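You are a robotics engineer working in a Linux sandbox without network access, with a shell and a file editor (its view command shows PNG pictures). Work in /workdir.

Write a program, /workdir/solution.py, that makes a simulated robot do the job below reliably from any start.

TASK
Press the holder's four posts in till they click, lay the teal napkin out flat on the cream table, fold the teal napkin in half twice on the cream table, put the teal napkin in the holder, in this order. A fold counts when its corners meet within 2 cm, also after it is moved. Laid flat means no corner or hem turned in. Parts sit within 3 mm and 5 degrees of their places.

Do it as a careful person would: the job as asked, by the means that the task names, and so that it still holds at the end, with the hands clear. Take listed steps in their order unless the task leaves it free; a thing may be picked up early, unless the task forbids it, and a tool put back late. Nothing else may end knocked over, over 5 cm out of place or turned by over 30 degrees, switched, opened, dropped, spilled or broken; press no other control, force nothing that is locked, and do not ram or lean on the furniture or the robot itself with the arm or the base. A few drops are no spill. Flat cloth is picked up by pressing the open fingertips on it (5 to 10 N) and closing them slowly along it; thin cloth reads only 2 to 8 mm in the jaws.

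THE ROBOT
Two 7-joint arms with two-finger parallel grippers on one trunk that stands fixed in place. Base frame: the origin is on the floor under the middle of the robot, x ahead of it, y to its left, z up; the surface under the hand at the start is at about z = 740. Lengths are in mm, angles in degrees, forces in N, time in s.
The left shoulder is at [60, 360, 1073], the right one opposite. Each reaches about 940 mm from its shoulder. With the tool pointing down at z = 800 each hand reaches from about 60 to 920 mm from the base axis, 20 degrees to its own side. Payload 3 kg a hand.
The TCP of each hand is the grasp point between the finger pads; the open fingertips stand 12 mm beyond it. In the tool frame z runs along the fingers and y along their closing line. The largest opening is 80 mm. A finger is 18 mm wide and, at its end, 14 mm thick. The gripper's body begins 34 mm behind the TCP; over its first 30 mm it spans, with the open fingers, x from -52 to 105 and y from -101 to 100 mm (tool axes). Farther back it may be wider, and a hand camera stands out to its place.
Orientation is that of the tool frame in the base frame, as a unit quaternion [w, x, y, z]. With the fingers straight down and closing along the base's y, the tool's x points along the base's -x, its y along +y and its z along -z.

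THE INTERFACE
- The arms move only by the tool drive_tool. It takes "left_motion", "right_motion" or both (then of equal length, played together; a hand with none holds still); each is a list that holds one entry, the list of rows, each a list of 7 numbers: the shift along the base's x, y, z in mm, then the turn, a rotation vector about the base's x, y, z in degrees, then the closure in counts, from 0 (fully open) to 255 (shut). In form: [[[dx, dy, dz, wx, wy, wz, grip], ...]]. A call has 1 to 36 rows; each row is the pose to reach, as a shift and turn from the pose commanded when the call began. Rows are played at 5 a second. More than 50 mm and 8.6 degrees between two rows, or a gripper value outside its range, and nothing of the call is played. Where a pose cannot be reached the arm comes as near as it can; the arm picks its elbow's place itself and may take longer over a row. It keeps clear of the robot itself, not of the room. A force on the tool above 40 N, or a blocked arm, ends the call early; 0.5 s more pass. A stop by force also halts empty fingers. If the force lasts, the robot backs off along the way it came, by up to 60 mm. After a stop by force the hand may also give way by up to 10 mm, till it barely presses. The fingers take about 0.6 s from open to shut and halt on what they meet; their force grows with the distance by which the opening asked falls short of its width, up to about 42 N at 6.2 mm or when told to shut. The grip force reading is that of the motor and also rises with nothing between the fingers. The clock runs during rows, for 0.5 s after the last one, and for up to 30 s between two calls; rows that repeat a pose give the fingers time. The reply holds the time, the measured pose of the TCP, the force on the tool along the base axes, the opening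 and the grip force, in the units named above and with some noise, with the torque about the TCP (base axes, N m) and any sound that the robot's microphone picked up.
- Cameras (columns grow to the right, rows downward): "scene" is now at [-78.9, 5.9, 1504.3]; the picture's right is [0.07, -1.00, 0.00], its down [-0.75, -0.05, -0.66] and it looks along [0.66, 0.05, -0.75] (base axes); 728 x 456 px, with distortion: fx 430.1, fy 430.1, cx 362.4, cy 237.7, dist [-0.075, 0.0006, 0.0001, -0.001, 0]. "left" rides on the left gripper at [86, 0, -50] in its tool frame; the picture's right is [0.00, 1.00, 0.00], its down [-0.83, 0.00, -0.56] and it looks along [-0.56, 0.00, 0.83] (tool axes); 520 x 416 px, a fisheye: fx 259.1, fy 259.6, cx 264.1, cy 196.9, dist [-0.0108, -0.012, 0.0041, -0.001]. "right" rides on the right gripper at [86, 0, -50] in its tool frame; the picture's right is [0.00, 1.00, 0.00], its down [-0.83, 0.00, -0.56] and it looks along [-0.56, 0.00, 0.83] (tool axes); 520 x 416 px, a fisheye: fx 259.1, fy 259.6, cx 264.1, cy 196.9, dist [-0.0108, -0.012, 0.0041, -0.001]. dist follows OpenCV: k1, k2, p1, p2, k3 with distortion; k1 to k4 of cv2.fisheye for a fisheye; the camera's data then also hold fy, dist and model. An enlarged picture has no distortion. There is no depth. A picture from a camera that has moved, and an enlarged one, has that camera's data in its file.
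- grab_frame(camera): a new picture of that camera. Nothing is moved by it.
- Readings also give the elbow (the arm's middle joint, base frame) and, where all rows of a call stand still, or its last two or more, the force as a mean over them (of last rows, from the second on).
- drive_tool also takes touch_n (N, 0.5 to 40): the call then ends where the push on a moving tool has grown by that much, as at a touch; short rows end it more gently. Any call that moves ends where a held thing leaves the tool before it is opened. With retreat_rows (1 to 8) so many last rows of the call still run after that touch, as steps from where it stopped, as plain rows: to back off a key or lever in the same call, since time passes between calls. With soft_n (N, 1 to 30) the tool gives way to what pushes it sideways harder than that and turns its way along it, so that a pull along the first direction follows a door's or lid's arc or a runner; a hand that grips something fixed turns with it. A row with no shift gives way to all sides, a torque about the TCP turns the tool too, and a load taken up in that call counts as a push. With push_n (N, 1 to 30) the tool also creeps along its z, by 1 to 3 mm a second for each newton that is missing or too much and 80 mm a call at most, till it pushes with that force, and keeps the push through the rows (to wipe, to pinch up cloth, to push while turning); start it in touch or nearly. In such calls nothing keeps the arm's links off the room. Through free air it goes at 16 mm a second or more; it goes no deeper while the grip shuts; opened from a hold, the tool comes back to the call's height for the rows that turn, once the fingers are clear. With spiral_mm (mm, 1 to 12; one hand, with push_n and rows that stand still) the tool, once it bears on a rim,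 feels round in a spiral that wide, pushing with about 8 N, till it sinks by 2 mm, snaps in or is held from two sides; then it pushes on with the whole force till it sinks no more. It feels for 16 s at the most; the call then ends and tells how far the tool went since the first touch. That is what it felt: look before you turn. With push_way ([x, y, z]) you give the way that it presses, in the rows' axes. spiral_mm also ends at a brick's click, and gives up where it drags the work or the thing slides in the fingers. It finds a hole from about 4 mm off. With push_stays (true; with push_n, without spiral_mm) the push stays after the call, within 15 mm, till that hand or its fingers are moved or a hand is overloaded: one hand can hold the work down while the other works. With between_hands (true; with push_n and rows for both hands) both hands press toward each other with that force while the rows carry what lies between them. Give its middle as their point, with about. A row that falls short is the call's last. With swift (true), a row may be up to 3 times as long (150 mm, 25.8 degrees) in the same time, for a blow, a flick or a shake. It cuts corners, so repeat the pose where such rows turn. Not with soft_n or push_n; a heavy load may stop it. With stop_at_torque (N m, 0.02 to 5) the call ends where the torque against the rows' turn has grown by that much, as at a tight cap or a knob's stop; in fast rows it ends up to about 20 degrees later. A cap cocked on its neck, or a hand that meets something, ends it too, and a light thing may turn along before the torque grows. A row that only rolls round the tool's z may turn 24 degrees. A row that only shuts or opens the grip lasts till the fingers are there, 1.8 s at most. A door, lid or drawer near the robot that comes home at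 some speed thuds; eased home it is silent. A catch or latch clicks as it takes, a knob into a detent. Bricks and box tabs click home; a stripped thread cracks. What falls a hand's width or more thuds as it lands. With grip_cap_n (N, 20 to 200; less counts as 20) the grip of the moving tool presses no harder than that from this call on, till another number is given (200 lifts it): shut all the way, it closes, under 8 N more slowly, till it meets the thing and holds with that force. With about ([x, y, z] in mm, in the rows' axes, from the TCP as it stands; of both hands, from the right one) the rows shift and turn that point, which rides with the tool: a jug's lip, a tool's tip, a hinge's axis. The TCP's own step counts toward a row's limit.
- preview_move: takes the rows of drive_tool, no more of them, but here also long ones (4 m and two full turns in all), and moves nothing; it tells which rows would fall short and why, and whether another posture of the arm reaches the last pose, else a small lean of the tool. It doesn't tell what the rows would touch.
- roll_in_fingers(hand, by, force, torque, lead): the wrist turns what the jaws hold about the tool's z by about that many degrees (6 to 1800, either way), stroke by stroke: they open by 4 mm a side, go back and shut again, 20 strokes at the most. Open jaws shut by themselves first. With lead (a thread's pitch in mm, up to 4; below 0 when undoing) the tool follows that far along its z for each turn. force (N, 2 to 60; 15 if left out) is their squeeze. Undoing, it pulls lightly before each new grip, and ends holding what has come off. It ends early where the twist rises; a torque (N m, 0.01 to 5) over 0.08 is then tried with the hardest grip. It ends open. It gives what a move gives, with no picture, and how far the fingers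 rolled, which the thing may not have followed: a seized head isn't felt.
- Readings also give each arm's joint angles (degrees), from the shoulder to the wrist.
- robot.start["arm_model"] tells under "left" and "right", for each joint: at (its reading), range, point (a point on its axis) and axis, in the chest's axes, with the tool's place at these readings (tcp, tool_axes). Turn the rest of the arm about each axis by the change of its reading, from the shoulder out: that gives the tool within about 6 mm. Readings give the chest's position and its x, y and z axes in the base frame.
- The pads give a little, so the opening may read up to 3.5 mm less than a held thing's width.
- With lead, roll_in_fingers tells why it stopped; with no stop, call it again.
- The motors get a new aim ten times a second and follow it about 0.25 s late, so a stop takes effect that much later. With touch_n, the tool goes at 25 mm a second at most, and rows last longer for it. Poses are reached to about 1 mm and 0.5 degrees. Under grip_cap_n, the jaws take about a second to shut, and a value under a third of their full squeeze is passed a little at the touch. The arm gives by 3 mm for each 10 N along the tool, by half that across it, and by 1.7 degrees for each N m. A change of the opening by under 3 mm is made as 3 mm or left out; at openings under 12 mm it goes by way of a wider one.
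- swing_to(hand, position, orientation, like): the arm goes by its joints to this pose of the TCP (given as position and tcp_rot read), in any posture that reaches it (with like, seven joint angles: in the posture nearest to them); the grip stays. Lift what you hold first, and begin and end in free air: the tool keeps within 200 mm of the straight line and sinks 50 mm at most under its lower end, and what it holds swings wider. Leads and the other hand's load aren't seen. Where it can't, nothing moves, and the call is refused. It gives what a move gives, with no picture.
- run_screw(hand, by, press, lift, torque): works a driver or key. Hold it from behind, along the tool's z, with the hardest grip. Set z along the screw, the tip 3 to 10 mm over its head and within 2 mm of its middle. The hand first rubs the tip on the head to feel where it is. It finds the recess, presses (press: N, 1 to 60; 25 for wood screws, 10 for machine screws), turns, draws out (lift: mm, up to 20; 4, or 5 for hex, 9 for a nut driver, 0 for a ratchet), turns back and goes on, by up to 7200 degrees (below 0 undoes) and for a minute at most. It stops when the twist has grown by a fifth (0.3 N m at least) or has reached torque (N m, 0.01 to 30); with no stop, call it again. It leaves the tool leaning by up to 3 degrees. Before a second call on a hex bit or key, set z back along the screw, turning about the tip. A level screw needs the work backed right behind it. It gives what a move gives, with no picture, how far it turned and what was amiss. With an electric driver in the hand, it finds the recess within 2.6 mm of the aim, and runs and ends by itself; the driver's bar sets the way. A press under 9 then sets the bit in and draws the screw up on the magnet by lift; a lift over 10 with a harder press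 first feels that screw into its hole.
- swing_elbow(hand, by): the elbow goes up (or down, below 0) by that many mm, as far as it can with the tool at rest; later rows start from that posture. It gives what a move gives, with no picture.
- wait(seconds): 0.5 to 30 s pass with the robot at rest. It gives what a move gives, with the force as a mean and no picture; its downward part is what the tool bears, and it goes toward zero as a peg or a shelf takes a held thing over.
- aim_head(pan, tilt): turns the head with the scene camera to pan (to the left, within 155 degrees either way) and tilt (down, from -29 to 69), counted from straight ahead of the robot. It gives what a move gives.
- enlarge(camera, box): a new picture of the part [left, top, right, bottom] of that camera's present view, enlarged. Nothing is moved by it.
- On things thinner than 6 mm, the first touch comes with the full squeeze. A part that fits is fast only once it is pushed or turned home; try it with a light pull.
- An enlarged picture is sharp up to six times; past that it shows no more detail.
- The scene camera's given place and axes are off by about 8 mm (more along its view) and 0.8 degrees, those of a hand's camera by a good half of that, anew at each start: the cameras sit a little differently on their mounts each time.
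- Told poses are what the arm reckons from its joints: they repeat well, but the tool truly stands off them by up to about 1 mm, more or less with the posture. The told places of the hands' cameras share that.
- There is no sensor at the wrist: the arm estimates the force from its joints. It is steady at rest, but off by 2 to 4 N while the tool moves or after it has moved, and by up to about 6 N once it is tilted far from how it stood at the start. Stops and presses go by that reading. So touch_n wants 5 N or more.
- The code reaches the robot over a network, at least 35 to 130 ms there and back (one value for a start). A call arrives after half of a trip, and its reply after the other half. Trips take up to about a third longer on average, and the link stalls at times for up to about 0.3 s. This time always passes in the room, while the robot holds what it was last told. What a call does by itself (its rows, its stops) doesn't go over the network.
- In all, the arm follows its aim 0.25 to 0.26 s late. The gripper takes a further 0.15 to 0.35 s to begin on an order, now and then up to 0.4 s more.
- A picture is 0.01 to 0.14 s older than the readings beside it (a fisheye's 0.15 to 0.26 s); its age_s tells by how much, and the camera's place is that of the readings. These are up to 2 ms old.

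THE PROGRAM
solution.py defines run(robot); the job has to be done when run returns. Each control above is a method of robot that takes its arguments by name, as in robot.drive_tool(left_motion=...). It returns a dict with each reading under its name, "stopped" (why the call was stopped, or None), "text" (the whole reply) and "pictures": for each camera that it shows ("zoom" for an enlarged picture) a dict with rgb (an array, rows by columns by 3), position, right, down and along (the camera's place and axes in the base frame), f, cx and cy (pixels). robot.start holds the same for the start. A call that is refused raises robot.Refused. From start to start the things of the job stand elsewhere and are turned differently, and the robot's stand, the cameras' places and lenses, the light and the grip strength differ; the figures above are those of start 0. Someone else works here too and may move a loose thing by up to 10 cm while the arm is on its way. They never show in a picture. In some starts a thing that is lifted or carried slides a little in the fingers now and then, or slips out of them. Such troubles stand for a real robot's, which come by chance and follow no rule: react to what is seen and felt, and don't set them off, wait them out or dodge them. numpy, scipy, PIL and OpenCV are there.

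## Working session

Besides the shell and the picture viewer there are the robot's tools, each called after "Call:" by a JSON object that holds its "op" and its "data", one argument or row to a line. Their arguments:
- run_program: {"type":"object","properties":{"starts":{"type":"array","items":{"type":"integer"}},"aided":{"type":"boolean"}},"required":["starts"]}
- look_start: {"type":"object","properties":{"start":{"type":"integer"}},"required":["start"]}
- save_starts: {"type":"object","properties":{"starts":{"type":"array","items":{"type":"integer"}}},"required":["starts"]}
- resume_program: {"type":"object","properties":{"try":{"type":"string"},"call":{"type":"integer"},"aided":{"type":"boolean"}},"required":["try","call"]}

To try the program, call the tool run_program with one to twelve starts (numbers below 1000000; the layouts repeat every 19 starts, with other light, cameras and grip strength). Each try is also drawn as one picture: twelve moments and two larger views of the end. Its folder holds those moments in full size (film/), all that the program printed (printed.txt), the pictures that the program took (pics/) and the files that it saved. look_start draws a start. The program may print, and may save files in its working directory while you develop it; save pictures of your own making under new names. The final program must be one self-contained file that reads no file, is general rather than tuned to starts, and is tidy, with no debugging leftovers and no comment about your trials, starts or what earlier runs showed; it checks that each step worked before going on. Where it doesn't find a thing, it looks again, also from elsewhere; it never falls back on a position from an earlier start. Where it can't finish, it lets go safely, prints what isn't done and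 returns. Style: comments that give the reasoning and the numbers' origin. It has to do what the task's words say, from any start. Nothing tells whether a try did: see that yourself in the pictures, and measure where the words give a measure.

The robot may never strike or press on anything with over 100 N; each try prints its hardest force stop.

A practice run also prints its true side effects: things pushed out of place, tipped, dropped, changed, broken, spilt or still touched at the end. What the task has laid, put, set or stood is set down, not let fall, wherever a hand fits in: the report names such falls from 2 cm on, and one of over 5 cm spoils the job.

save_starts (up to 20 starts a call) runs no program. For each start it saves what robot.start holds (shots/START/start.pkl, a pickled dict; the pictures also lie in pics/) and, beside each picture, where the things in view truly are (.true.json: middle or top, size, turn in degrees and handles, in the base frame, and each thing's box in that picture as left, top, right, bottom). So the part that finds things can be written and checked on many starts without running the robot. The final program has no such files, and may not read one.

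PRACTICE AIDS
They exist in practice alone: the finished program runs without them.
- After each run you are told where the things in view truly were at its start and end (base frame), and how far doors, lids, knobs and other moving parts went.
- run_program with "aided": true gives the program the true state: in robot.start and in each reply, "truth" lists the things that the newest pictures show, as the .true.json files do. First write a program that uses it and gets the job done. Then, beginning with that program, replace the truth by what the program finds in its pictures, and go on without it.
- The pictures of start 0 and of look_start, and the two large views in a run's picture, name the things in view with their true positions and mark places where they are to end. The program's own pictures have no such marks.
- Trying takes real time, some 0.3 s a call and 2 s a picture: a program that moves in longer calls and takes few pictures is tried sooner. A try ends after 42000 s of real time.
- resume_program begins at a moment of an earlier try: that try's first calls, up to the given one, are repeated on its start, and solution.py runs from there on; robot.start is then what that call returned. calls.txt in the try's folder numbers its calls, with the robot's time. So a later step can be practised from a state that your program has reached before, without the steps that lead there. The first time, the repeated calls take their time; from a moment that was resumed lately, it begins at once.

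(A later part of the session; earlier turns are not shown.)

```bash
/tmp/last.sh; cd /workdir; python3 /tmp/top.py 3 400 112_start11:a
```

```text
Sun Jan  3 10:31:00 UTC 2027
SEE b #0 [665. 76. 0.] 379 363 fill 0.936 cell [0.74, 0.93, 0.95] area 129 C 3 | open 0.97 top 755 hems 369 370 364 352 diag 525 504 z [742 752 741 741] t 350
 shift left [-4.5 3. ] 0.97
 end left [-2.5 4.3] [(1, 2, 4)]
 shift right [-3. 0.] 0.97
 end right [-0.5 0.1] [(2, 1, 2)]
 pinch <[476.5 233.8 752.9] yaw 0 lean [-6. -0.]> <[478.5 -76.4 752. ] yaw 0> off [ 1.3 0.1 -0.1] [ 2. 0.1 -0.1] F [7.9 6.9] w [2.2, 2] t 364.3
 @held 266 [2.2, 2] [[366, 58, -29], [-3, 14, -19], [-3, -267, -28], [358, -306, -30]]
 taut 266 289 [-2.5 1.4] [-3.4 0.6]
 @hang 289 [2.2, 2] [[10, 45, -342], [2, 13, -20], [-15, -290, -26], [18, -301, -352]]
 lying left (([-5.7, 26.7]), [(0, -3, 3)])
 lying right (([-23.4, 23.9]), [(3, 3, 1)])
 lying left (([-1.1, 1.4]), [(0, -2, 3)])
 lying right (([-4., 0.]), [(3, 7, 0)])
 @down 265 [2.2, 2] [[-17, 51, -13], [-2, 16, -13], [-4, -280, -13], [-5, -320, -13]]
SEE a #13 [665. 105. 26.] 379 179 fill 0.935 cell [0, 0, 0.94] area 64 C 2 | open 0.5 top 758 hems 20 367 8 377 diag 369 375 z [741 752 742 741] t 397
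 ##f1 max 377 [[0, 0, 1], [-3, -17, 12], [-369, 10, 2], [-377, 12, 1]] t 396.9
 shift left [-3. 3.] 0.95
 shift right [-4.5 3. ] 0.91
 middle [[(-5), (1.5)], [(-6), (0.5)]] -7 [-1.4 4. ] [[186, 6], [184, -11], [-183, -12], [-191, -11]]
 pinch <[624.9 181.4 753.4] yaw -64 lean [ 4.3 -9. ]> <[695.5 34.5 752. ] yaw 116> off [2.1 0.1 0.1] [ 2.4 -0.3 0.2] F [5. 6.7] w [2, 2] t 417.2
 @held 163 [2, 2] [[176, 5, -30], [163, 1, -20], [-161, 4, -30], [-176, -9, -30]]
 left behind left 0.43
 @hang 163 [2, 2] [[66, -116, -211], [15, -6, -178], [-6, -5, -184], [3, -125, -241]]
 @down 163 [2, 2] [[-168, -99, -19], [-151, -5, -19], [-164, -1, -19], [-218, -138, -19]]
SEE a #22 [587. 4. -65.] 244 234 fill 0.709 cell [0, 0, 0.69] area 41 C 3 | open 0.31 top 777 hems 96 14 150 64 diag 101 150 z [741 741 741 741] t 441
 ##f2 max 150 [[0, 0, 1], [25, 93, 1], [13, 100, 1], [-54, -34, 1]] t 441.3
 ##dab2 max 150 [[0, 0, 1], [25, 93, 1], [13, 100, 1], [-54, -34, 1]] t 450.3
SEE a #23 [587. 3. -65.] 244 235 fill 0.699 cell [0, 0, 0.66] area 40 C 3 | open 0.31 top 777 hems 96 14 150 64 diag 101 150 z [741 741 741 741] t 454
 ##dab1 max 150 [[0, 0, 1], [25, 93, 1], [13, 100, 1], [-54, -34, 1]] t 462.2
SEE a #24 [587. 4. -65.] 244 235 fill 0.702 cell [0, 0, 0.66] area 40 C 3 | open 0.31 top 777 hems 96 14 150 64 diag 101 150 z [741 741 741 741] t 467
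 ##tow2 max 150 [[0, 0, 1], [30, 92, 1], [18, 101, 1], [-55, -31, 1]] t 478.8
SEE a #25 [615. 22. -63.] 241 237 fill 0.702 cell [0, 0.01, 0.64] area 40 C 2 | open 0.32 top 777 hems 97 15 150 63 diag 102 149 z [741 741 741 741] t 483
 ##tow1 max 150 [[0, 0, 1], [30, 92, 1], [18, 101, 1], [-55, -31, 1]] t 493.8
SEE a #26 [615. 22. -63.] 242 237 fill 0.702 cell [0, 0.01, 0.64] area 40 C 2 | open 0.32 top 777 hems 97 15 150 63 diag 102 149 z [741 741 741 741] t 498
```

View /workdir/v/a.png

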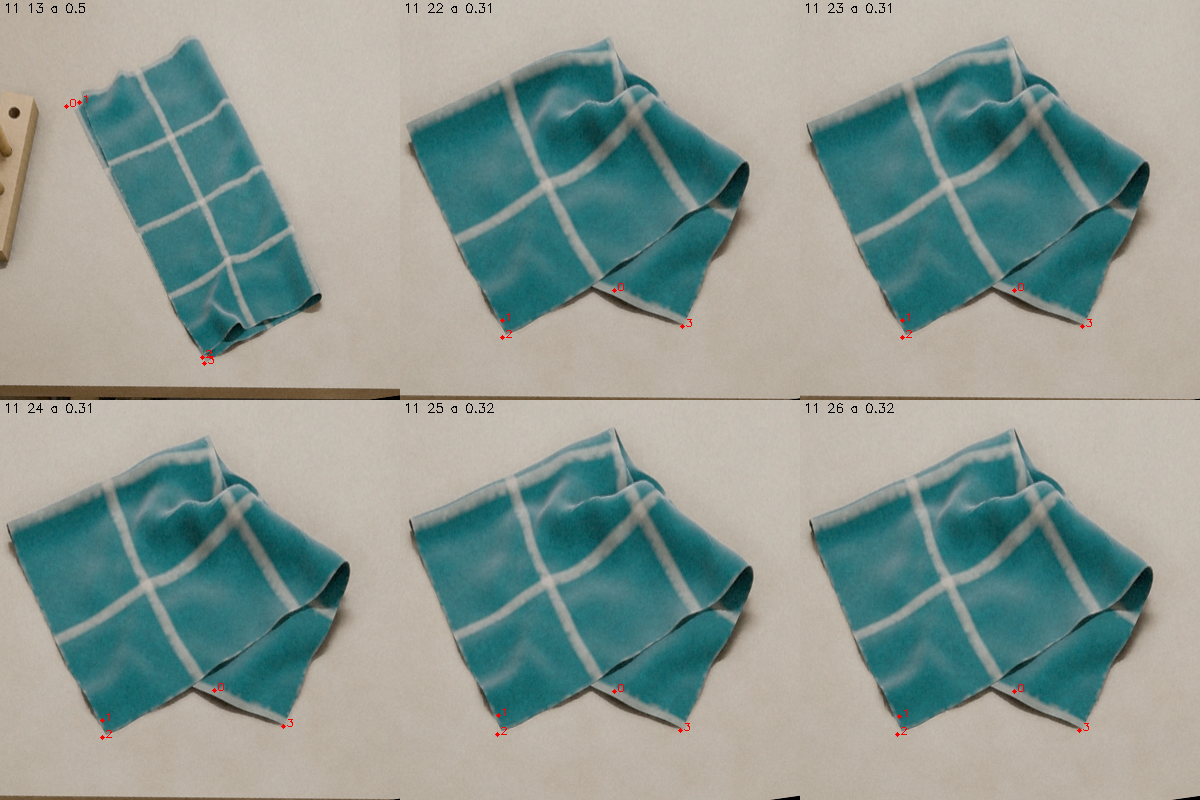

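```bash
cd /workdir && cat /tmp/ld.py; cat > /tmp/rim.py <<'E'
import sys; sys.path.insert(0,'/tmp')
from off import *
from ld import load
import cv2,glob,re
out=[]
for r in sys.argv[1:]:
    D=load(r); L=open(f'/workdir/runs/{r}/log.txt').read().splitlines()
    ks=[k for k,l in enumerate(L) if l.startswith('  middle')]
    for k in ks:
        l=next(x for x in L[k:] if x.startswith('  pinch')); t=float(l.split(' t ')[-1]); p=np.array(re.search(r'<\[(.*?)\]',l).group(1).split(),float); yaw=float(re.search(r'yaw (\S+)',l).group(1).strip('>'))
        w=re.search(r' w (\[.*?\])',l).group(1); held=[x for x in L[k:k+8] if '@held' in x or '@hang' in x or 'behind' in x]
        d=[d for d in D if d['tag']=='hover' and d['camera']=='left' and d['t']<t][-1]; v=m.View(d['picture'],d['mount'])
        i=m.heading(yaw); g=m.level_grid(p[:2],i,-m.left_of(i),(-30,120),(-60,60)); im=np.clip(255*(v.sample(g)[...,::-1]/255.)**.7,0,255).astype(np.uint8).copy()
        for s in (-1,1): cv2.rectangle(im,(120+s*52,60-14),(120+s*80,60+22),(0,0,255),1)
        cv2.putText(im,r.replace('start','')+' '+w,(2,12),0,.45,(0,0,0),1); out.append(im); print(r,w,*held)
while len(out)%7: out.append(out[0]*0)
cv2.imwrite('/workdir/v/a.png',np.vstack([np.hstack(out[k:k+7]) for k in range(0,len(out),7)]))
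E
python3 /tmp/rim.py $(grep -l "^  middle" runs/09[0-9]*/log.txt runs/1*/log.txt | cut -d/ -f2)
```

```text
import pickle,cv2
def load(r):
    D=pickle.load(open(f'/workdir/runs/{r}/seen.pkl','rb'))
    for d in D:
        if d['picture']['rgb'].ndim<3: d['picture']['rgb']=cv2.imdecode(d['picture']['rgb'],1)
    return D
102_start45 [1.7, 1.7]   @held 162 [1.7, 1.7] [[-145, -4, -29], [-155, -8, -31], [157, 16, -30], [170, -18, -30]]   left behind left 0.2   @hang 162 [1.7, 1.7] [[-19, -5, -161], [0, -11, -169], [3, 8, -183], [13, -39, -197]]
102_start46 [1.8, 1.8]   @held 163 [1.8, 1.8] [[-164, 2, -30], [-176, 6, -31], [160, 13, -30], [166, 1, -28]]   left behind left 0.36   @hang 164 [1.8, 1.8] [[1, -1, -179], [-30, -96, -211], [98, -162, -211], [3, -5, -183]]
102_start49 [3.4, 1.7]   @held 161 [3.4, 1.7] [[148, 23, -30], [-169, -1, -26], [-171, 11, -26], [164, 17, -30]]   left behind left 0.0   @hang 161 [3.4, 1.7] [[8, 19, -166], [-6, -3, -183], [-3, 9, -187], [11, 9, -187]]
102_start51 [4.8, 1.7]   @held 164 [4.8, 1.7] [[-167, 11, -26], [166, 16, -31], [146, 28, -29], [-165, 1, -22]]   left behind left 0.05   @hang 164 [4.8, 1.7] [[-7, 6, -185], [6, 7, -191], [7, 13, -178], [-12, -1, -179]]
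102_start54 [2.9, 1.8]   @held 163 [2.9, 1.8] [[168, 0, -29], [-150, -8, -29], [-159, -12, -31], [169, 11, -31]]   left behind left 0.03   @hang 164 [2.7, 1.8] [[25, -9, -180], [-4, -15, -176], [4, -9, -183], [20, 8, -184]]
103_start11 [2.5, 0.0]   @held 167 [2.5, 0.0] [[-169, 23, -31], [-155, 5, -25], [162, -28, -28], [187, -9, -28]]   left behind left 0.39
112_start11 [2.0, 2.0]   @held 163 [2.0, 2.0] [[176, 5, -30], [163, 1, -20], [-161, 4, -30], [-176, -9, -30]]   left behind left 0.43   @hang 163 [2.0, 2.0] [[66, -116, -211], [15, -6, -178], [-6, -5, -184], [3, -125, -241]]
```

View /workdir/v/a.png

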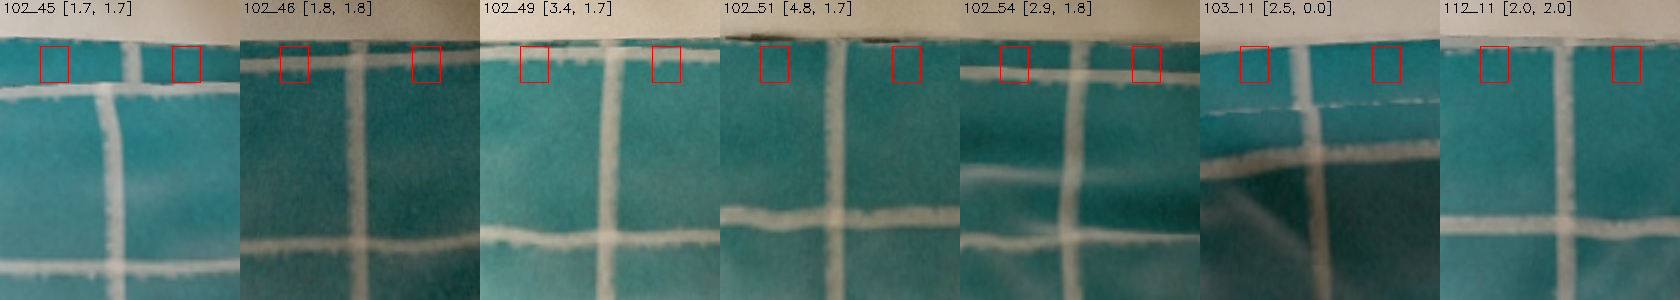

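```bash
cd /workdir && sed -i 's/    global LIP/    global LIP,RIM_IN/; s/    LIP=5.0/    LIP=6.0; RIM_IN=0.5/' src/z99.py && python3 src/build.py z99.py state=088_start11
```

```text
2639 lines
```

Call:
{"op": "resume_program", "data": {
  "try": "088_start11",
  "call": 213,
  "aided": true
}}

```text
start 11: the program ran to its end; ended at 509 s after 105 calls; force stops 0; side effects: none; picture: runs/113_start11/film.png
truly, at the start (base frame, mm): napkin holder middle [669.0, -214.0, 749.0], turned -94.0 degrees; beech post middle [608.0, 372.0, 778.0], turned -101.0 degrees; beech post middle [657.0, 362.0, 778.0], turned -101.0 degrees; beech post middle [706.0, 352.0, 778.0], turned -101.0 degrees; beech post middle [755.0, 342.0, 778.0], turned -101.0 degrees; teal napkin middle [649.0, 181.0, 763.0], its own corners [[565.0, 176.0, 741.0], [666.0, 65.0, 741.0], [644.0, 150.0, 794.0], [603.0, 307.0, 741.0]], 20% lying open; cream table top [770.0, 20.0, 740.0], turned -90.0 degrees; holder top [669.0, -214.0, 758.0], turned -94.0 degrees; drilled block middle [682.0, 357.0, 749.0], turned -101.0 degrees
truly, at the end (base frame, mm): napkin holder middle [658.0, -333.0, 749.0], turned -92.0 degrees; beech post middle [608.0, 373.0, 778.0], turned -101.0 degrees; beech post middle [657.0, 363.0, 778.0], turned -101.0 degrees; beech post middle [706.0, 354.0, 778.0], turned -99.0 degrees; beech post middle [661.0, -211.0, 779.0], turned -120.0 degrees; teal napkin middle [607.0, 14.0, 748.0], its own corners [[467.0, -2.0, 741.0], [517.0, 122.0, 741.0], [503.0, 119.0, 741.0], [518.0, -72.0, 741.0]], 34% lying open; cream table top [770.0, 20.0, 740.0], turned -90.0 degrees; holder top [658.0, -333.0, 758.0], turned -92.0 degrees
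```

```bash
/tmp/last.sh | tail -n +14; cd /workdir; python3 /tmp/top.py 6 300 113_start11:a
```

```text
 lying right (([-3., 1.]), [(3, 5, 1)])
 @down 265 [2, 2] [[-15, 53, -14], [-2, 16, -13], [-1, -280, -14], [-9, -318, -14]]
SEE a #13 [666. 104. 26.] 374 179 fill 0.941 cell [0, 0, 0.93] area 63 C 2 | open 0.5 top 760 hems 18 366 9 376 diag 371 371 z [741 753 742 741] t 397
 ##f1 max 376 [[0, 0, 1], [-6, -12, 13], [-371, 6, 2], [-376, 14, 1]] t 397.3
 shift left [-4.5 3. ] 0.94
 shift right [-4.5 3. ] 0.91
 middle [[(-2.5), (1)], [(-4), (-0.5)]] -7.5 [-2.8 4.7] [[186, 6], [182, -7], [-184, -16], [-189, -9]]
 pinch <[625.7 183.8 753.4] yaw -64 lean [ 4.3 -9. ]> <[696.2 36.8 752. ] yaw 116> off [1.6 0. 0. ] [2.4 0.2 0. ] F [6.1 6.8] w [1.8, 2] t 423.6
 @held 163 [1.8, 2] [[169, 10, -30], [159, 4, -18], [-163, 2, -30], [-173, -3, -30]]
 left behind left 0.24
 @hang 163 [1.8, 2] [[0, -74, -243], [18, 0, -175], [10, -1, -180], [17, -145, -211]]
 @down 163 [1.8, 2] [[-230, -84, -19], [-147, 14, -19], [-156, 15, -19], [-211, -174, -19]]
SEE a #22 [574. -3. -72.] 261 244 fill 0.677 cell [0, 0.06, 0.73] area 43 C 2 | open 0.33 top 770 hems 138 11 195 85 diag 133 196 z [742 741 741 741] t 447
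 ##f2 max 196 [[0, 0, 2], [102, 92, 1], [91, 96, 1], [15, -84, 1]] t 447.2
 ##dab2 max 196 [[0, 0, 2], [103, 90, 1], [91, 94, 1], [14, -86, 1]] t 457.4
SEE a #23 [573. -3. -72.] 260 241 fill 0.679 cell [0, 0.07, 0.68] area 43 C 2 | open 0.33 top 770 hems 136 12 195 87 diag 131 196 z [742 741 741 741] t 461
 ##dab1 max 196 [[0, 0, 2], [103, 90, 1], [90, 94, 1], [15, -86, 1]] t 470.2
SEE a #24 [573. -2. -70.] 259 241 fill 0.686 cell [0, 0.06, 0.75] area 43 C 2 | open 0.33 top 769 hems 136 13 195 87 diag 130 196 z [742 741 741 741] t 475
 ##tow2 max 194 [[0, 0, 1], [105, 82, 1], [92, 87, 1], [9, -86, 1]] t 486.8
SEE a #25 [603. 13. -69.] 256 238 fill 0.69 cell [0, 0.07, 0.72] area 42 C 2 | open 0.34 top 769 hems 134 14 192 87 diag 126 194 z [741 741 741 741] t 491
 ##tow1 max 194 [[0, 0, 1], [105, 82, 1], [92, 87, 1], [9, -86, 1]] t 503.9
SEE a #26 [603. 13. -69.] 256 238 fill 0.69 cell [0, 0.07, 0.72] area 42 C 2 | open 0.34 top 769 hems 134 14 192 87 diag 126 194 z [741 741 741 741] t 508
```

View /workdir/v/a.png

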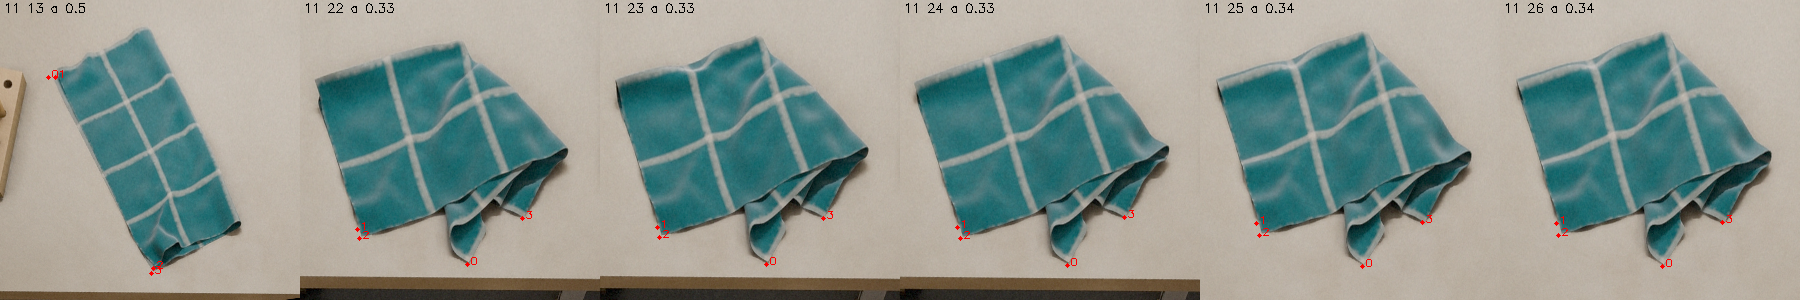

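```bash
cd /workdir && sed -i 's/tilts=(RIM_TILT, 15, 7), tilt=RIM_TILT)/tilts=(RIM_TILT,), tilt=RIM_TILT)/; s/"left": Pinch(rim - 9 \* line,/"left": Pinch(rim - (RIM_IN + 9) * line,/' src/g_napkin.py && sed -i 's/    global LIP,RIM_IN/    global LIP,RIM_IN,RIM_TILT/; s/    LIP=6.0; RIM_IN=0.5/    LIP=10.0; RIM_IN=5.5-18; RIM_TILT=-3/' src/z99.py && python3 - <<'E'
s=open('/workdir/src/z99.py').read()
s=s.replace("""gp(n,'f2')
""","""gp(n,'f2')
    if o.length>220: return
""")
open('/workdir/src/z99.py','w').write(s)
E
python3 src/build.py z99.py state=088_start11
```

```text
2640 lines
```

Call:
{"op": "resume_program", "data": {
  "try": "088_start11",
  "call": 213,
  "aided": true
}}

```text
start 11: the program ran to its end; ended at 514 s after 105 calls; force stops 0; side effects: none; picture: runs/114_start11/film.png
truly, at the start (base frame, mm): napkin holder middle [669.0, -214.0, 749.0], turned -94.0 degrees; beech post middle [608.0, 372.0, 778.0], turned -101.0 degrees; beech post middle [657.0, 362.0, 778.0], turned -101.0 degrees; beech post middle [706.0, 352.0, 778.0], turned -101.0 degrees; beech post middle [755.0, 342.0, 778.0], turned -101.0 degrees; teal napkin middle [649.0, 181.0, 763.0], its own corners [[565.0, 176.0, 741.0], [666.0, 65.0, 741.0], [644.0, 150.0, 794.0], [603.0, 307.0, 741.0]], 20% lying open; cream table top [770.0, 20.0, 740.0], turned -90.0 degrees; holder top [669.0, -214.0, 758.0], turned -94.0 degrees; drilled block middle [682.0, 357.0, 749.0], turned -101.0 degrees
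truly, at the end (base frame, mm): napkin holder middle [658.0, -333.0, 749.0], turned -92.0 degrees; beech post middle [608.0, 373.0, 778.0], turned -101.0 degrees; beech post middle [657.0, 363.0, 778.0], turned -101.0 degrees; beech post middle [706.0, 354.0, 778.0], turned -99.0 degrees; beech post middle [661.0, -211.0, 779.0], turned -120.0 degrees; teal napkin middle [623.0, 19.0, 743.0], its own corners [[508.0, 52.0, 741.0], [512.0, 44.0, 741.0], [505.0, 72.0, 742.0], [498.0, 69.0, 741.0]], 27% lying open; cream table top [770.0, 20.0, 740.0], turned -90.0 degrees; holder top [658.0, -333.0, 758.0], turned -92.0 degrees
```

```bash
/tmp/last.sh | tail -n +14; cd /workdir; python3 /tmp/rim.py 114_start11 >/dev/null; cp v/a.png v/b.png; python3 /tmp/sq2.py 7 0.65 114_start11:16,17,18,19,20,21,22; cp v/a.png v/c.png; python3 /tmp/top.py 6 280 114_start11:a; cat > /tmp/st.py <<'E'
import cv2,sys,numpy as np
I=[cv2.imread(f'/workdir/v/{n}.png') for n in sys.argv[1:]]; W=max(i.shape[1] for i in I)
cv2.imwrite('/workdir/v/a.png',np.vstack([np.pad(i,((0,0),(0,W-i.shape[1]),(0,0))) for i in I]))
E
python3 /tmp/st.py a b c
```

```text
 lying right (([-3.5, 0.5]), [(3, 7, 0)])
 @down 267 [2, 1.8] [[-22, 51, -14], [-2, 15, -14], [-2, -281, -14], [-10, -321, -14]]
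SEE a #13 [670. 102. 27.] 378 180 fill 0.942 cell [0, 0.85, 0.93] area 64 C 4 | open 0.51 top 755 hems 22 366 8 375 diag 371 371 z [741 752 742 741] t 400
 ##f1 max 375 [[0, 0, 1], [-6, -18, 12], [-371, 4, 2], [-375, 10, 1]] t 400.4
 shift left [-3. 3.] 0.96
 shift right [-6. 3.] 0.87
 middle [[(-7), (5)], [(-6.5), (3.5)]] -10.5 [-1.3 4. ] [[188, 2], [183, -17], [-183, -11], [-187, -5]]
 pinch <[617.8 191.2 752.5] yaw -63 lean [-1.4 2.7]> <[698.7 35.5 753.6] yaw 117 lean [-5.5 10.7]> off [1.5 0.2 0. ] [ 2.1 0.1 -0.1] F [5.7 8.3] w [1.8, 3] t 432.6
 @held 176 [1.8, 3] [[169, 1, -29], [164, -16, -18], [-162, -16, -28], [-166, -12, -29]]
 left behind left 0
 @hang 176 [1.8, 3] [[4, -13, -186], [25, -28, -179], [-6, -17, -181], [-4, -9, -184]]
 @down 176 [1.8, 3] [[-164, -30, -19], [-162, -42, -19], [-168, -22, -18], [-171, -15, -19]]
SEE a #22 [602. 21. -62.] 197 187 fill 0.902 cell [0, 0, 0.82] area 33 C 4 | open 0.26 top 768 hems 11 22 7 18 diag 11 29 z [741 741 742 741] t 456
 ##f2 max 29 [[0, 0, 1], [2, -11, 1], [-3, 10, 2], [-5, 17, 1]] t 456
 ##dab2 max 29 [[0, 0, 1], [2, -11, 1], [-4, 11, 2], [-5, 17, 1]] t 465.8
SEE a #23 [601. 24. -58.] 198 194 fill 0.872 cell [0, 0, 0.75] area 33 C 4 | open 0.27 top 763 hems 11 23 6 18 diag 11 29 z [741 741 742 741] t 470
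 ##dab1 max 28 [[0, 0, 1], [2, -11, 1], [-4, 11, 2], [-6, 16, 1]] t 478.4
SEE a #24 [602. 24. -58.] 198 194 fill 0.871 cell [0, 0, 0.76] area 33 C 4 | open 0.27 top 762 hems 11 23 6 17 diag 11 28 z [741 741 742 741] t 483
 ##tow2 max 32 [[0, 0, 1], [0, -12, 1], [9, 19, 2], [1, 19, 1]] t 493.5
SEE a #25 [615. 38. -67.] 201 197 fill 0.879 cell [0, 0, 0.86] area 35 C 4 | open 0.28 top 760 hems 12 32 8 19 diag 21 31 z [741 741 742 741] t 498
 ##tow1 max 29 [[0, 0, 1], [-1, -9, 1], [7, 19, 2], [0, 20, 1]] t 508.9
SEE a #26 [628. 10. -66.] 203 197 fill 0.872 cell [0, 0, 0.87] area 35 C 4 | open 0.27 top 760 hems 9 29 8 20 diag 20 29 z [741 741 742 741] t 513
```

View /workdir/v/a.png

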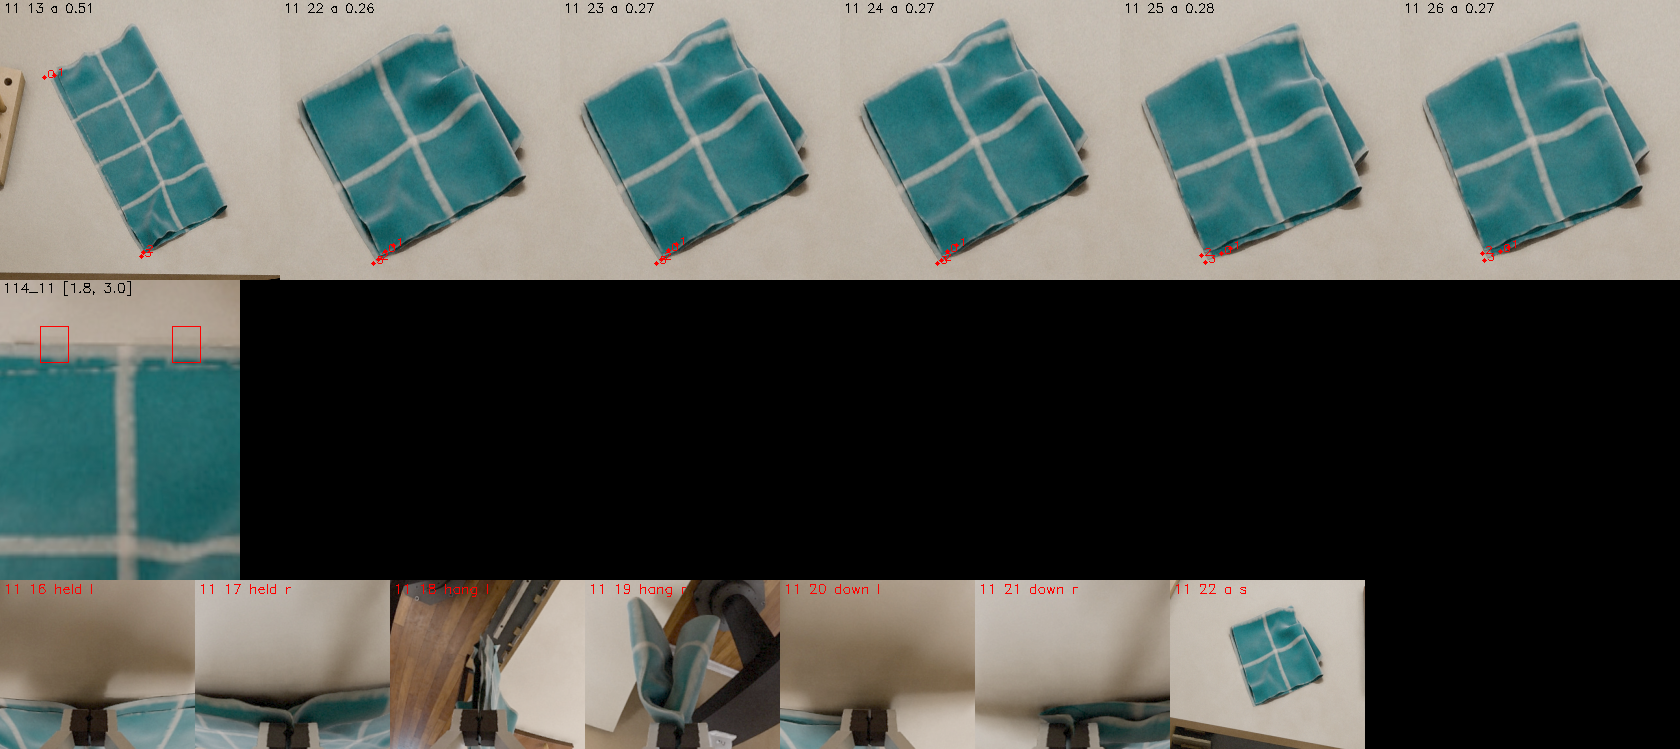

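```bash
cd /workdir && wc -l src/[a-h]_*.py src/zdev.py src/z47.py && cat src/a_core.py
```

```text
   381 src/a_core.py
   296 src/b_vision.py
   313 src/c_room.py
   464 src/d_posts.py
   171 src/e_shape.py
   361 src/f_cloth.py
   473 src/g_napkin.py
    19 src/h_main.py
    54 src/zdev.py
    67 src/z47.py
  2599 total
import itertools
import math

import cv2
import numpy as np
from scipy import ndimage, optimize, spatial, stats
from scipy.spatial.transform import Rotation
import time, pickle, json  # DEV
np.set_printoptions(precision=1, suppress=True, linewidth=200)  # DEV
CAP = 1e9  # DEV
def log(*a): open("log.txt", "a").write(" ".join(str(x) for x in a) + "\n")  # DEV

# Lengths are in mm, angles in degrees, forces in N; places are in the base frame.

# ---- The robot, from its description ----
HANDS = ("left", "right")
OTHER = {"left": "right", "right": "left"}
SIDE = {"left": 1.0, "right": -1.0}
SHOULDER = {"left": np.array([60.0, 360.0, 1073.0]), "right": np.array([60.0, -360.0, 1073.0])}
DOWN = np.diag([-1.0, 1.0, -1.0])   # fingers down, hand camera toward the robot
UP = np.array([0.0, 0.0, 1.0])
FULL_OPEN = 80.0
TIP = 12.0                          # the fingertips stand this far beyond the TCP
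FINGER = (18.0, 14.0)               # a fingertip's width and thickness
WRIST_BACK, WRIST_OFF = 207.0, 88.0  # the wrist's middle from the TCP (arm model)
UPPER_ARM, FOREARM = 327.0, 393.0   # (arm model)
ELBOW_MAX_Y = 388.0                 # the elbow bulges by 95 mm, and the wall on the left may stand at 515
ARM_MAX, ARM_MIN = 690.0, 245.0     # shoulder to wrist: 719 stretched, 225 folded, less a margin
ROLL_RANGE = {"left": (-195.0, 105.0), "right": (-105.0, 195.0)}  # last joint, less 14 degrees
MAX_ROWS = 36

TABLE_Z = 740.0


class Trouble(Exception):
    """A step has failed in a way that trying again does not mend."""


# ---- Geometry ----

def unit(v):
    v = np.asarray(v, float)
    return v / max(np.linalg.norm(v), 1e-9)


def heading(deg):
    """The level unit vector at that angle from the base's x."""
    return np.array([math.cos(math.radians(deg)), math.sin(math.radians(deg))])


def angle_of(v):
    return math.degrees(math.atan2(v[1], v[0]))


def wrap(deg, period=360.0):
    return (deg + period / 2) % period - period / 2


def left_of(v):
    return np.array([-v[1], v[0]])


def at(xy, z):
    return np.array([xy[0], xy[1], z], float)


def dist(a, b):
    return float(np.linalg.norm(np.asarray(a, float) - np.asarray(b, float)))


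def placed(points, pose):
    """Points of a thing's own plane in the base frame; its pose is (x, y, angle)."""
    u = heading(pose[2])
    return np.asarray(pose[:2]) + np.asarray(points, float) @ np.array([u, left_of(u)])


def own_places(points, pose):
    """The other way round: places of the base frame in a thing's own plane."""
    return placed(np.asarray(points)[..., :2] - pose[:2], (0, 0, -pose[2]))


def rectangle(length, width):
    return np.array([[-1, -1], [1, -1], [1, 1], [-1, 1]]) * [length / 2, width / 2]


class Pose:
    """A tool pose: the TCP, a yaw about the vertical and a lean.

    At yaw 0 the hand camera looks along +x and the jaws close along y. The
    lean is a level vector: the fingers point that way by its length in degrees.
    Blending these numbers never winds the wrist the long way round.
    """

    def __init__(self, p, yaw=0.0, lean=(0.0, 0.0)):
        self.p, self.yaw, self.lean = np.array(p, float), float(yaw), np.array(lean, float)

    @property
    def rot(self):
        swing, turn = (cv2.Rodrigues(np.radians(v))[0] for v in ([self.lean[1], -self.lean[0], 0], [0, 0, self.yaw]))
        return swing @ turn @ DOWN

    def moved(self, shift):
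        return Pose(self.p + shift, self.yaw, self.lean)

    @property
    def tilt(self):
        return float(self.lean @ heading(self.yaw))

    def at_height(self, z):
        return Pose(at(self.p, z), self.yaw, self.lean)

    def blend(self, other, t):
        return Pose(self.p + t * (other.p - self.p), self.yaw + t * (other.yaw - self.yaw),
                    self.lean + t * (other.lean - self.lean))
    def __repr__(self): return f"<{self.p} yaw {self.yaw:.0f} lean {self.lean}>"  # DEV


def tilted(p, yaw, tilt):
    """A pose tilted about the jaws' closing line, so both fingertips stay level; above 0 the camera dips."""
    return Pose(p, yaw, tilt * heading(yaw))


def dip(tilt):
    """How far under the TCP a tilted finger's lowest edge lies."""
    return TIP * math.cos(math.radians(tilt)) + FINGER[0] / 2 * math.sin(math.radians(abs(tilt)))


def bearing(hand, p):
    """The direction from that hand's shoulder to a place."""
    return angle_of(np.asarray(p)[:2] - SHOULDER[hand][:2])


def wrist_of(hand, pose):
    z = pose.rot[:, 2]
    flange = pose.p - WRIST_BACK * z
    # The wrist's middle lies beside the tool's axis, toward the forearm, which comes from above.
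    back = SHOULDER[hand] + 150.0 * UP - flange
    return flange + WRIST_OFF * unit(back - (back @ z) * z)


def elbow_of(hand, wrist):
    """The elbow stands in the arm's upright plane; a hand drawn in sends it back and outward."""
    arm = wrist - SHOULDER[hand]
    length = np.linalg.norm(arm)
    rise = math.asin(arm[2] / length) + math.acos((UPPER_ARM ** 2 + length ** 2 - FOREARM ** 2) / (2 * UPPER_ARM * length))
    return SHOULDER[hand] + UPPER_ARM * at(math.cos(rise) * unit(arm[:2]), math.sin(rise))


def reaches(hand, pose, spare=0.0):
    """Whether the arm gets there with its last joint in range and its elbow off the wall on the left."""
    wrist, (low, high) = wrist_of(hand, pose), ROLL_RANGE[hand]
    if not (ARM_MIN + spare <= dist(wrist, SHOULDER[hand]) <= ARM_MAX - spare and low <= pose.yaw - bearing(hand, pose.p) <= high):
        return False
    # With the hand high and drawn in, the arm also swivels its elbow outward, by up to 50 mm.
    return hand == "right" or (elbow_of(hand, wrist)[1] < max(ELBOW_MAX_Y, wrist[1])
                               and dist(pose.p[:2], SHOULDER[hand][:2]) > np.interp(pose.p[2], (880, 900, 1000), (0, 300, 360)))


def wrist_bend(hand, pose):
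    """The angle between forearm and fingers at a pose within reach."""
    wrist = wrist_of(hand, pose)
    return math.degrees(math.acos(unit(wrist - elbow_of(hand, wrist)) @ pose.rot[:, 2]))


# ---- Cameras ----

class View:
    """A picture with its camera's place, corrected by a mount error (turn, shift in its axes)."""

    def __init__(self, picture, error=np.zeros(6)):
        self.picture, self.rgb = picture, picture["rgb"]
        told = np.array([picture["right"], picture["down"], picture["along"]], float).T
        told = Rotation.from_matrix(told).as_matrix()
        self.axes = told @ Rotation.from_rotvec(error[:3], degrees=True).as_matrix()
        self.eye = np.asarray(picture["position"], float) + told @ error[3:]
        self.focal = np.array([picture["f"], picture.get("fy", picture["f"])])
        self.middle = np.array([picture["cx"], picture["cy"]])
        self.size = np.array(self.rgb.shape[1::-1])

    def project(self, points):
        """The pixels of points (any shape ending in 3)."""
        c = (np.asarray(points, float) - self.eye) @ self.axes
        k, model = self.picture.get("dist"), self.picture.get("model")
        if model == "fisheye":
            r = np.maximum(np.hypot(c[..., 0], c[..., 1]), 1e-9)
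            t = np.arctan2(r, c[..., 2])
            bent = t * (1 + k[0] * t ** 2 + k[1] * t ** 4 + k[2] * t ** 6 + k[3] * t ** 8)
            xy = c[..., :2] * (np.where(t < 1.5, bent, 9.0) / r)[..., None]
        else:
            xy = c[..., :2] / np.maximum(c[..., 2:], 1.0)
            if model == "radial":
                x, y = np.clip(xy[..., 0], -1.5, 1.5), np.clip(xy[..., 1], -1.5, 1.5)
                r2 = x * x + y * y
                gain = 1 + k[0] * r2 + k[1] * r2 ** 2 + k[4] * r2 ** 3
                xy = np.stack([x * gain + 2 * k[2] * x * y + k[3] * (r2 + 2 * x * x),
                               y * gain + k[2] * (r2 + 2 * y * y) + 2 * k[3] * x * y], -1)
        return xy * self.focal + self.middle

    def rays(self, pixels):
        """Unit directions in the base frame through pixels (n by 2)."""
        xy = (np.asarray(pixels, float).reshape(-1, 1, 2) - self.middle) / self.focal
        k, model = self.picture.get("dist"), self.picture.get("model")
        if model == "fisheye":
            xy = cv2.fisheye.undistortPoints(xy, np.eye(3), np.asarray(k, float))
        elif model == "radial":
            xy = cv2.undistortPoints(xy, np.eye(3), np.asarray(k, float))
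        d = np.c_[xy.reshape(-1, 2), np.ones(len(xy))] @ self.axes.T
        return d / np.linalg.norm(d, axis=1, keepdims=True)

    def on_level(self, pixels, z):
        """Where the rays through pixels meet the level plane at height z (n by 2)."""
        d = self.rays(pixels)
        return (self.eye + d * ((z - self.eye[2]) / np.minimum(d[:, 2], -1e-3))[:, None])[:, :2]

    def sample(self, points, image=None):
        """The picture's values at points (rows by columns by 3); 0 outside the picture."""
        uv = self.project(points).astype(np.float32)
        return cv2.remap(self.rgb if image is None else image, uv[..., 0], uv[..., 1], cv2.INTER_LINEAR)


class Chart:
    """A level map seen from above, with x up and y to the left, `step` mm to a cell."""

    def __init__(self, centre, half, step):
        self.step = step
        self.origin = np.asarray(centre[:2], float) + half
        self.shape = tuple(np.round(np.ones(2) * 2 * half / step).astype(int) + 1)

    def places(self, cells):
        return self.origin - np.asarray(cells, float)[..., ::-1] * self.step

    def cells(self, places):
        """(column, row) of places."""
        return ((self.origin - np.asarray(places, float)[..., :2]) / self.step)[..., ::-1]

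    def grid(self, z):
        rows, cols = np.indices(self.shape)
        return np.dstack([self.places(np.dstack([cols, rows])), np.full(self.shape, float(z))])

    def mask(self, polygon):
        out = np.zeros(self.shape, np.uint8)
        cv2.fillPoly(out, [np.round(self.cells(polygon) * 16).astype(np.int32)], 1, shift=4)
        return out > 0


# ---- The robot's calls ----

class Rig:
    """Keeps the latest readings and turns poses into rows."""

    def __init__(self, robot):
        self.robot = robot
        self.now = dict(robot.start)
        self.opening = {h: self.width(h) if self.width(h) > 16 else 0.0 for h in HANDS}
        self.mount = {c: np.zeros(6) for c in ("scene",) + HANDS}
        self.clicks = 0

    def note(self, reply):
        self.now.update(reply)
        self.clicks += "snap" in str(reply.get("heard"))
        if reply.get("heard"): log("      heard", reply["heard"], self.now["time_s"])  # DEV
        if self.now["left_elbow"][1] > 410: log("      ELBOW", self.now["left_elbow"], self.pose("left"), self.now["left_joint angles"])  # DEV
        if self.now["time_s"] > CAP: raise SystemError("cap")  # DEV
        return reply

    def width(self, hand):
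        return self.now[hand + "_width"]

    def force(self, hand):
        return np.array(self.now[hand + "_wrist_force"], float)

    def rot(self, hand):
        w, x, y, z = self.now[hand + "_tcp_rot"]
        return Rotation.from_quat([x, y, z, w]).as_matrix()

    def pose(self, hand):
        rot, p = self.rot(hand), self.now[hand + "_position"]
        z = rot[:, 2]
        lean = unit(z[:2]) * math.degrees(math.acos(np.clip(-z[2], -1, 1)))
        yaw = angle_of((Pose(p, 0.0, lean).rot @ DOWN).T @ -rot[:, 0])
        middle = bearing(hand, p) + np.mean(ROLL_RANGE[hand])
        return Pose(p, middle + wrap(yaw - middle), lean)

    @staticmethod
    def rows(start, steps):
        """The rows for [(pose, opening), ...] from a start; their turns run on past half a turn."""
        rows, last = [], np.zeros(3)
        for pose, opening in steps:
            turn = Rotation.from_matrix(pose.rot @ start.rot.T).as_rotvec(degrees=True)
            last = min(turn, turn - 360 * unit(turn), key=lambda option: dist(option, last))
            rows.append([*map(float, pose.p - start.p), *map(float, last),
                         int(np.clip(round(255 * (1 - opening / FULL_OPEN)), 0, 255))])
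        return rows

    def can_follow(self, way):
        """Whether the robot's own preview finds a list of {hand: pose} within reach and clear of itself."""
        motions = {hand + "_motion": [self.rows(self.pose(hand), [(poses[hand], 0) for poses in way])]
                   for hand in way[0]}
        try:
            text = self.robot.preview_move(**motions)["text"]
        except self.robot.Refused:
            log("      preview refused")  # DEV
            return False
        if "fall short" in text: log("      preview", text.replace("\n", " | ")[:200])  # DEV
        return "fall short" not in text

    def play(self, steps, **options):
        """Plays {hand: [(pose, opening), ...]}; a stop ends it."""
        starts = {hand: self.pose(hand) for hand in steps}
        for first in range(0, len(next(iter(steps.values()))), MAX_ROWS):
            motions = {}
            for hand in steps:
                part = steps[hand][first:first + MAX_ROWS]
                motions[hand + "_motion"] = [self.rows(starts[hand], part)]
                starts[hand], self.opening[hand] = part[-1]
            reply = self.note(self.robot.drive_tool(**motions, **options))
            if reply["stopped"]:
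                log("      stop:", reply["stopped"][:110], {h: self.pose(h) for h in steps})  # DEV
                break
        return reply

    def follow(self, ways, speed=200.0, opening=None, rest=0, **options):
        """Takes the hands through {hand: [poses]} together, starting and ending gently."""
        ways = {h: [self.pose(h)] + list(w) for h, w in ways.items()}
        legs = len(next(iter(ways.values()))) - 1
        # Each leg's length in rows: five rows a second, at most 45 mm and 7.5 degrees a row.
        spans = [max(max(dist(w[i].p, w[i + 1].p) / min(speed / 5, 45.0),
                         math.hypot(w[i + 1].yaw - w[i].yaw, dist(w[i].lean, w[i + 1].lean)) / 7.0, 1e-3)
                     for w in ways.values()) for i in range(legs)]
        marks = np.r_[0.0, np.cumsum(spans)]
        count = math.ceil(marks[-1]) + (1 if marks[-1] > 1.5 else 0)
        steps = np.ones(count)
        steps[[0, -1]] = 0.5
        times = np.interp(np.cumsum(steps) / steps.sum() * marks[-1], marks, np.arange(legs + 1))
        rows = {}
        for hand, way in ways.items():
            gap = self.opening[hand] if opening is None else opening
            poses = [way[min(int(t), legs - 1)].blend(way[min(int(t), legs - 1) + 1], t - min(int(t), legs - 1))
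                     for t in times]
            rows[hand] = [(pose, gap) for pose in poses + poses[-1:] * rest]
        return self.play(rows, **options)

    def go(self, goals, **options):
        return self.follow({h: [pose] for h, pose in goals.items()}, **options)

    def set_jaws(self, hands, opening, rows=1, rest=2, **options):
        """Takes the jaws to that opening in so many rows, with the hands at rest."""
        return self.play({h: [(self.pose(h), w) for w in [*np.linspace(self.opening[h], opening, rows + 1)[1:]] + [opening] * rest]
                          for h in hands}, **options)

    def swing(self, hand, pose, joints):
        """Goes to a pose by the joints, to the posture nearest to those angles; by rows if that is refused."""
        x, y, z, w = map(float, Rotation.from_matrix(pose.rot).as_quat())
        try:
            self.note(self.robot.swing_to(hand=hand, position=pose.p.tolist(), orientation=[w, x, y, z],
                                          like=[float(angle) for angle in joints]))
        except self.robot.Refused:
            log("      swing refused")  # DEV
            self.go({hand: pose})

    def wait(self, seconds):
        return self.note(self.robot.wait(seconds=seconds))

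    def look(self, camera):
        picture = self.note(self.robot.grab_frame(camera=camera))["pictures"][camera]
        return View(picture, self.mount[camera])

    def enlarge(self, view, points):
        """The part of the head's present view that holds these points, enlarged."""
        pixels = view.project(points)
        box = np.r_[np.maximum(pixels.min(0), 0), np.minimum(pixels.max(0), view.size - 1)]
        reply = self.note(self.robot.enlarge(camera="scene", box=[int(v) for v in box]))
        return View(reply["pictures"]["zoom"], self.mount["scene"])
# DEV<


def devtruth(rig, name):
    t = rig.now.get("truth") or []
    t = t["things"] if isinstance(t, dict) else t
    return [(x.get("centre"), x.get("tilt"), x.get("yaw")) if "own_corners" not in x else (np.array(x["own_corners"]).astype(int).tolist(), x["lies_open"], x["top_z"]) for x in t if x["name"] == name]
# DEV>
```

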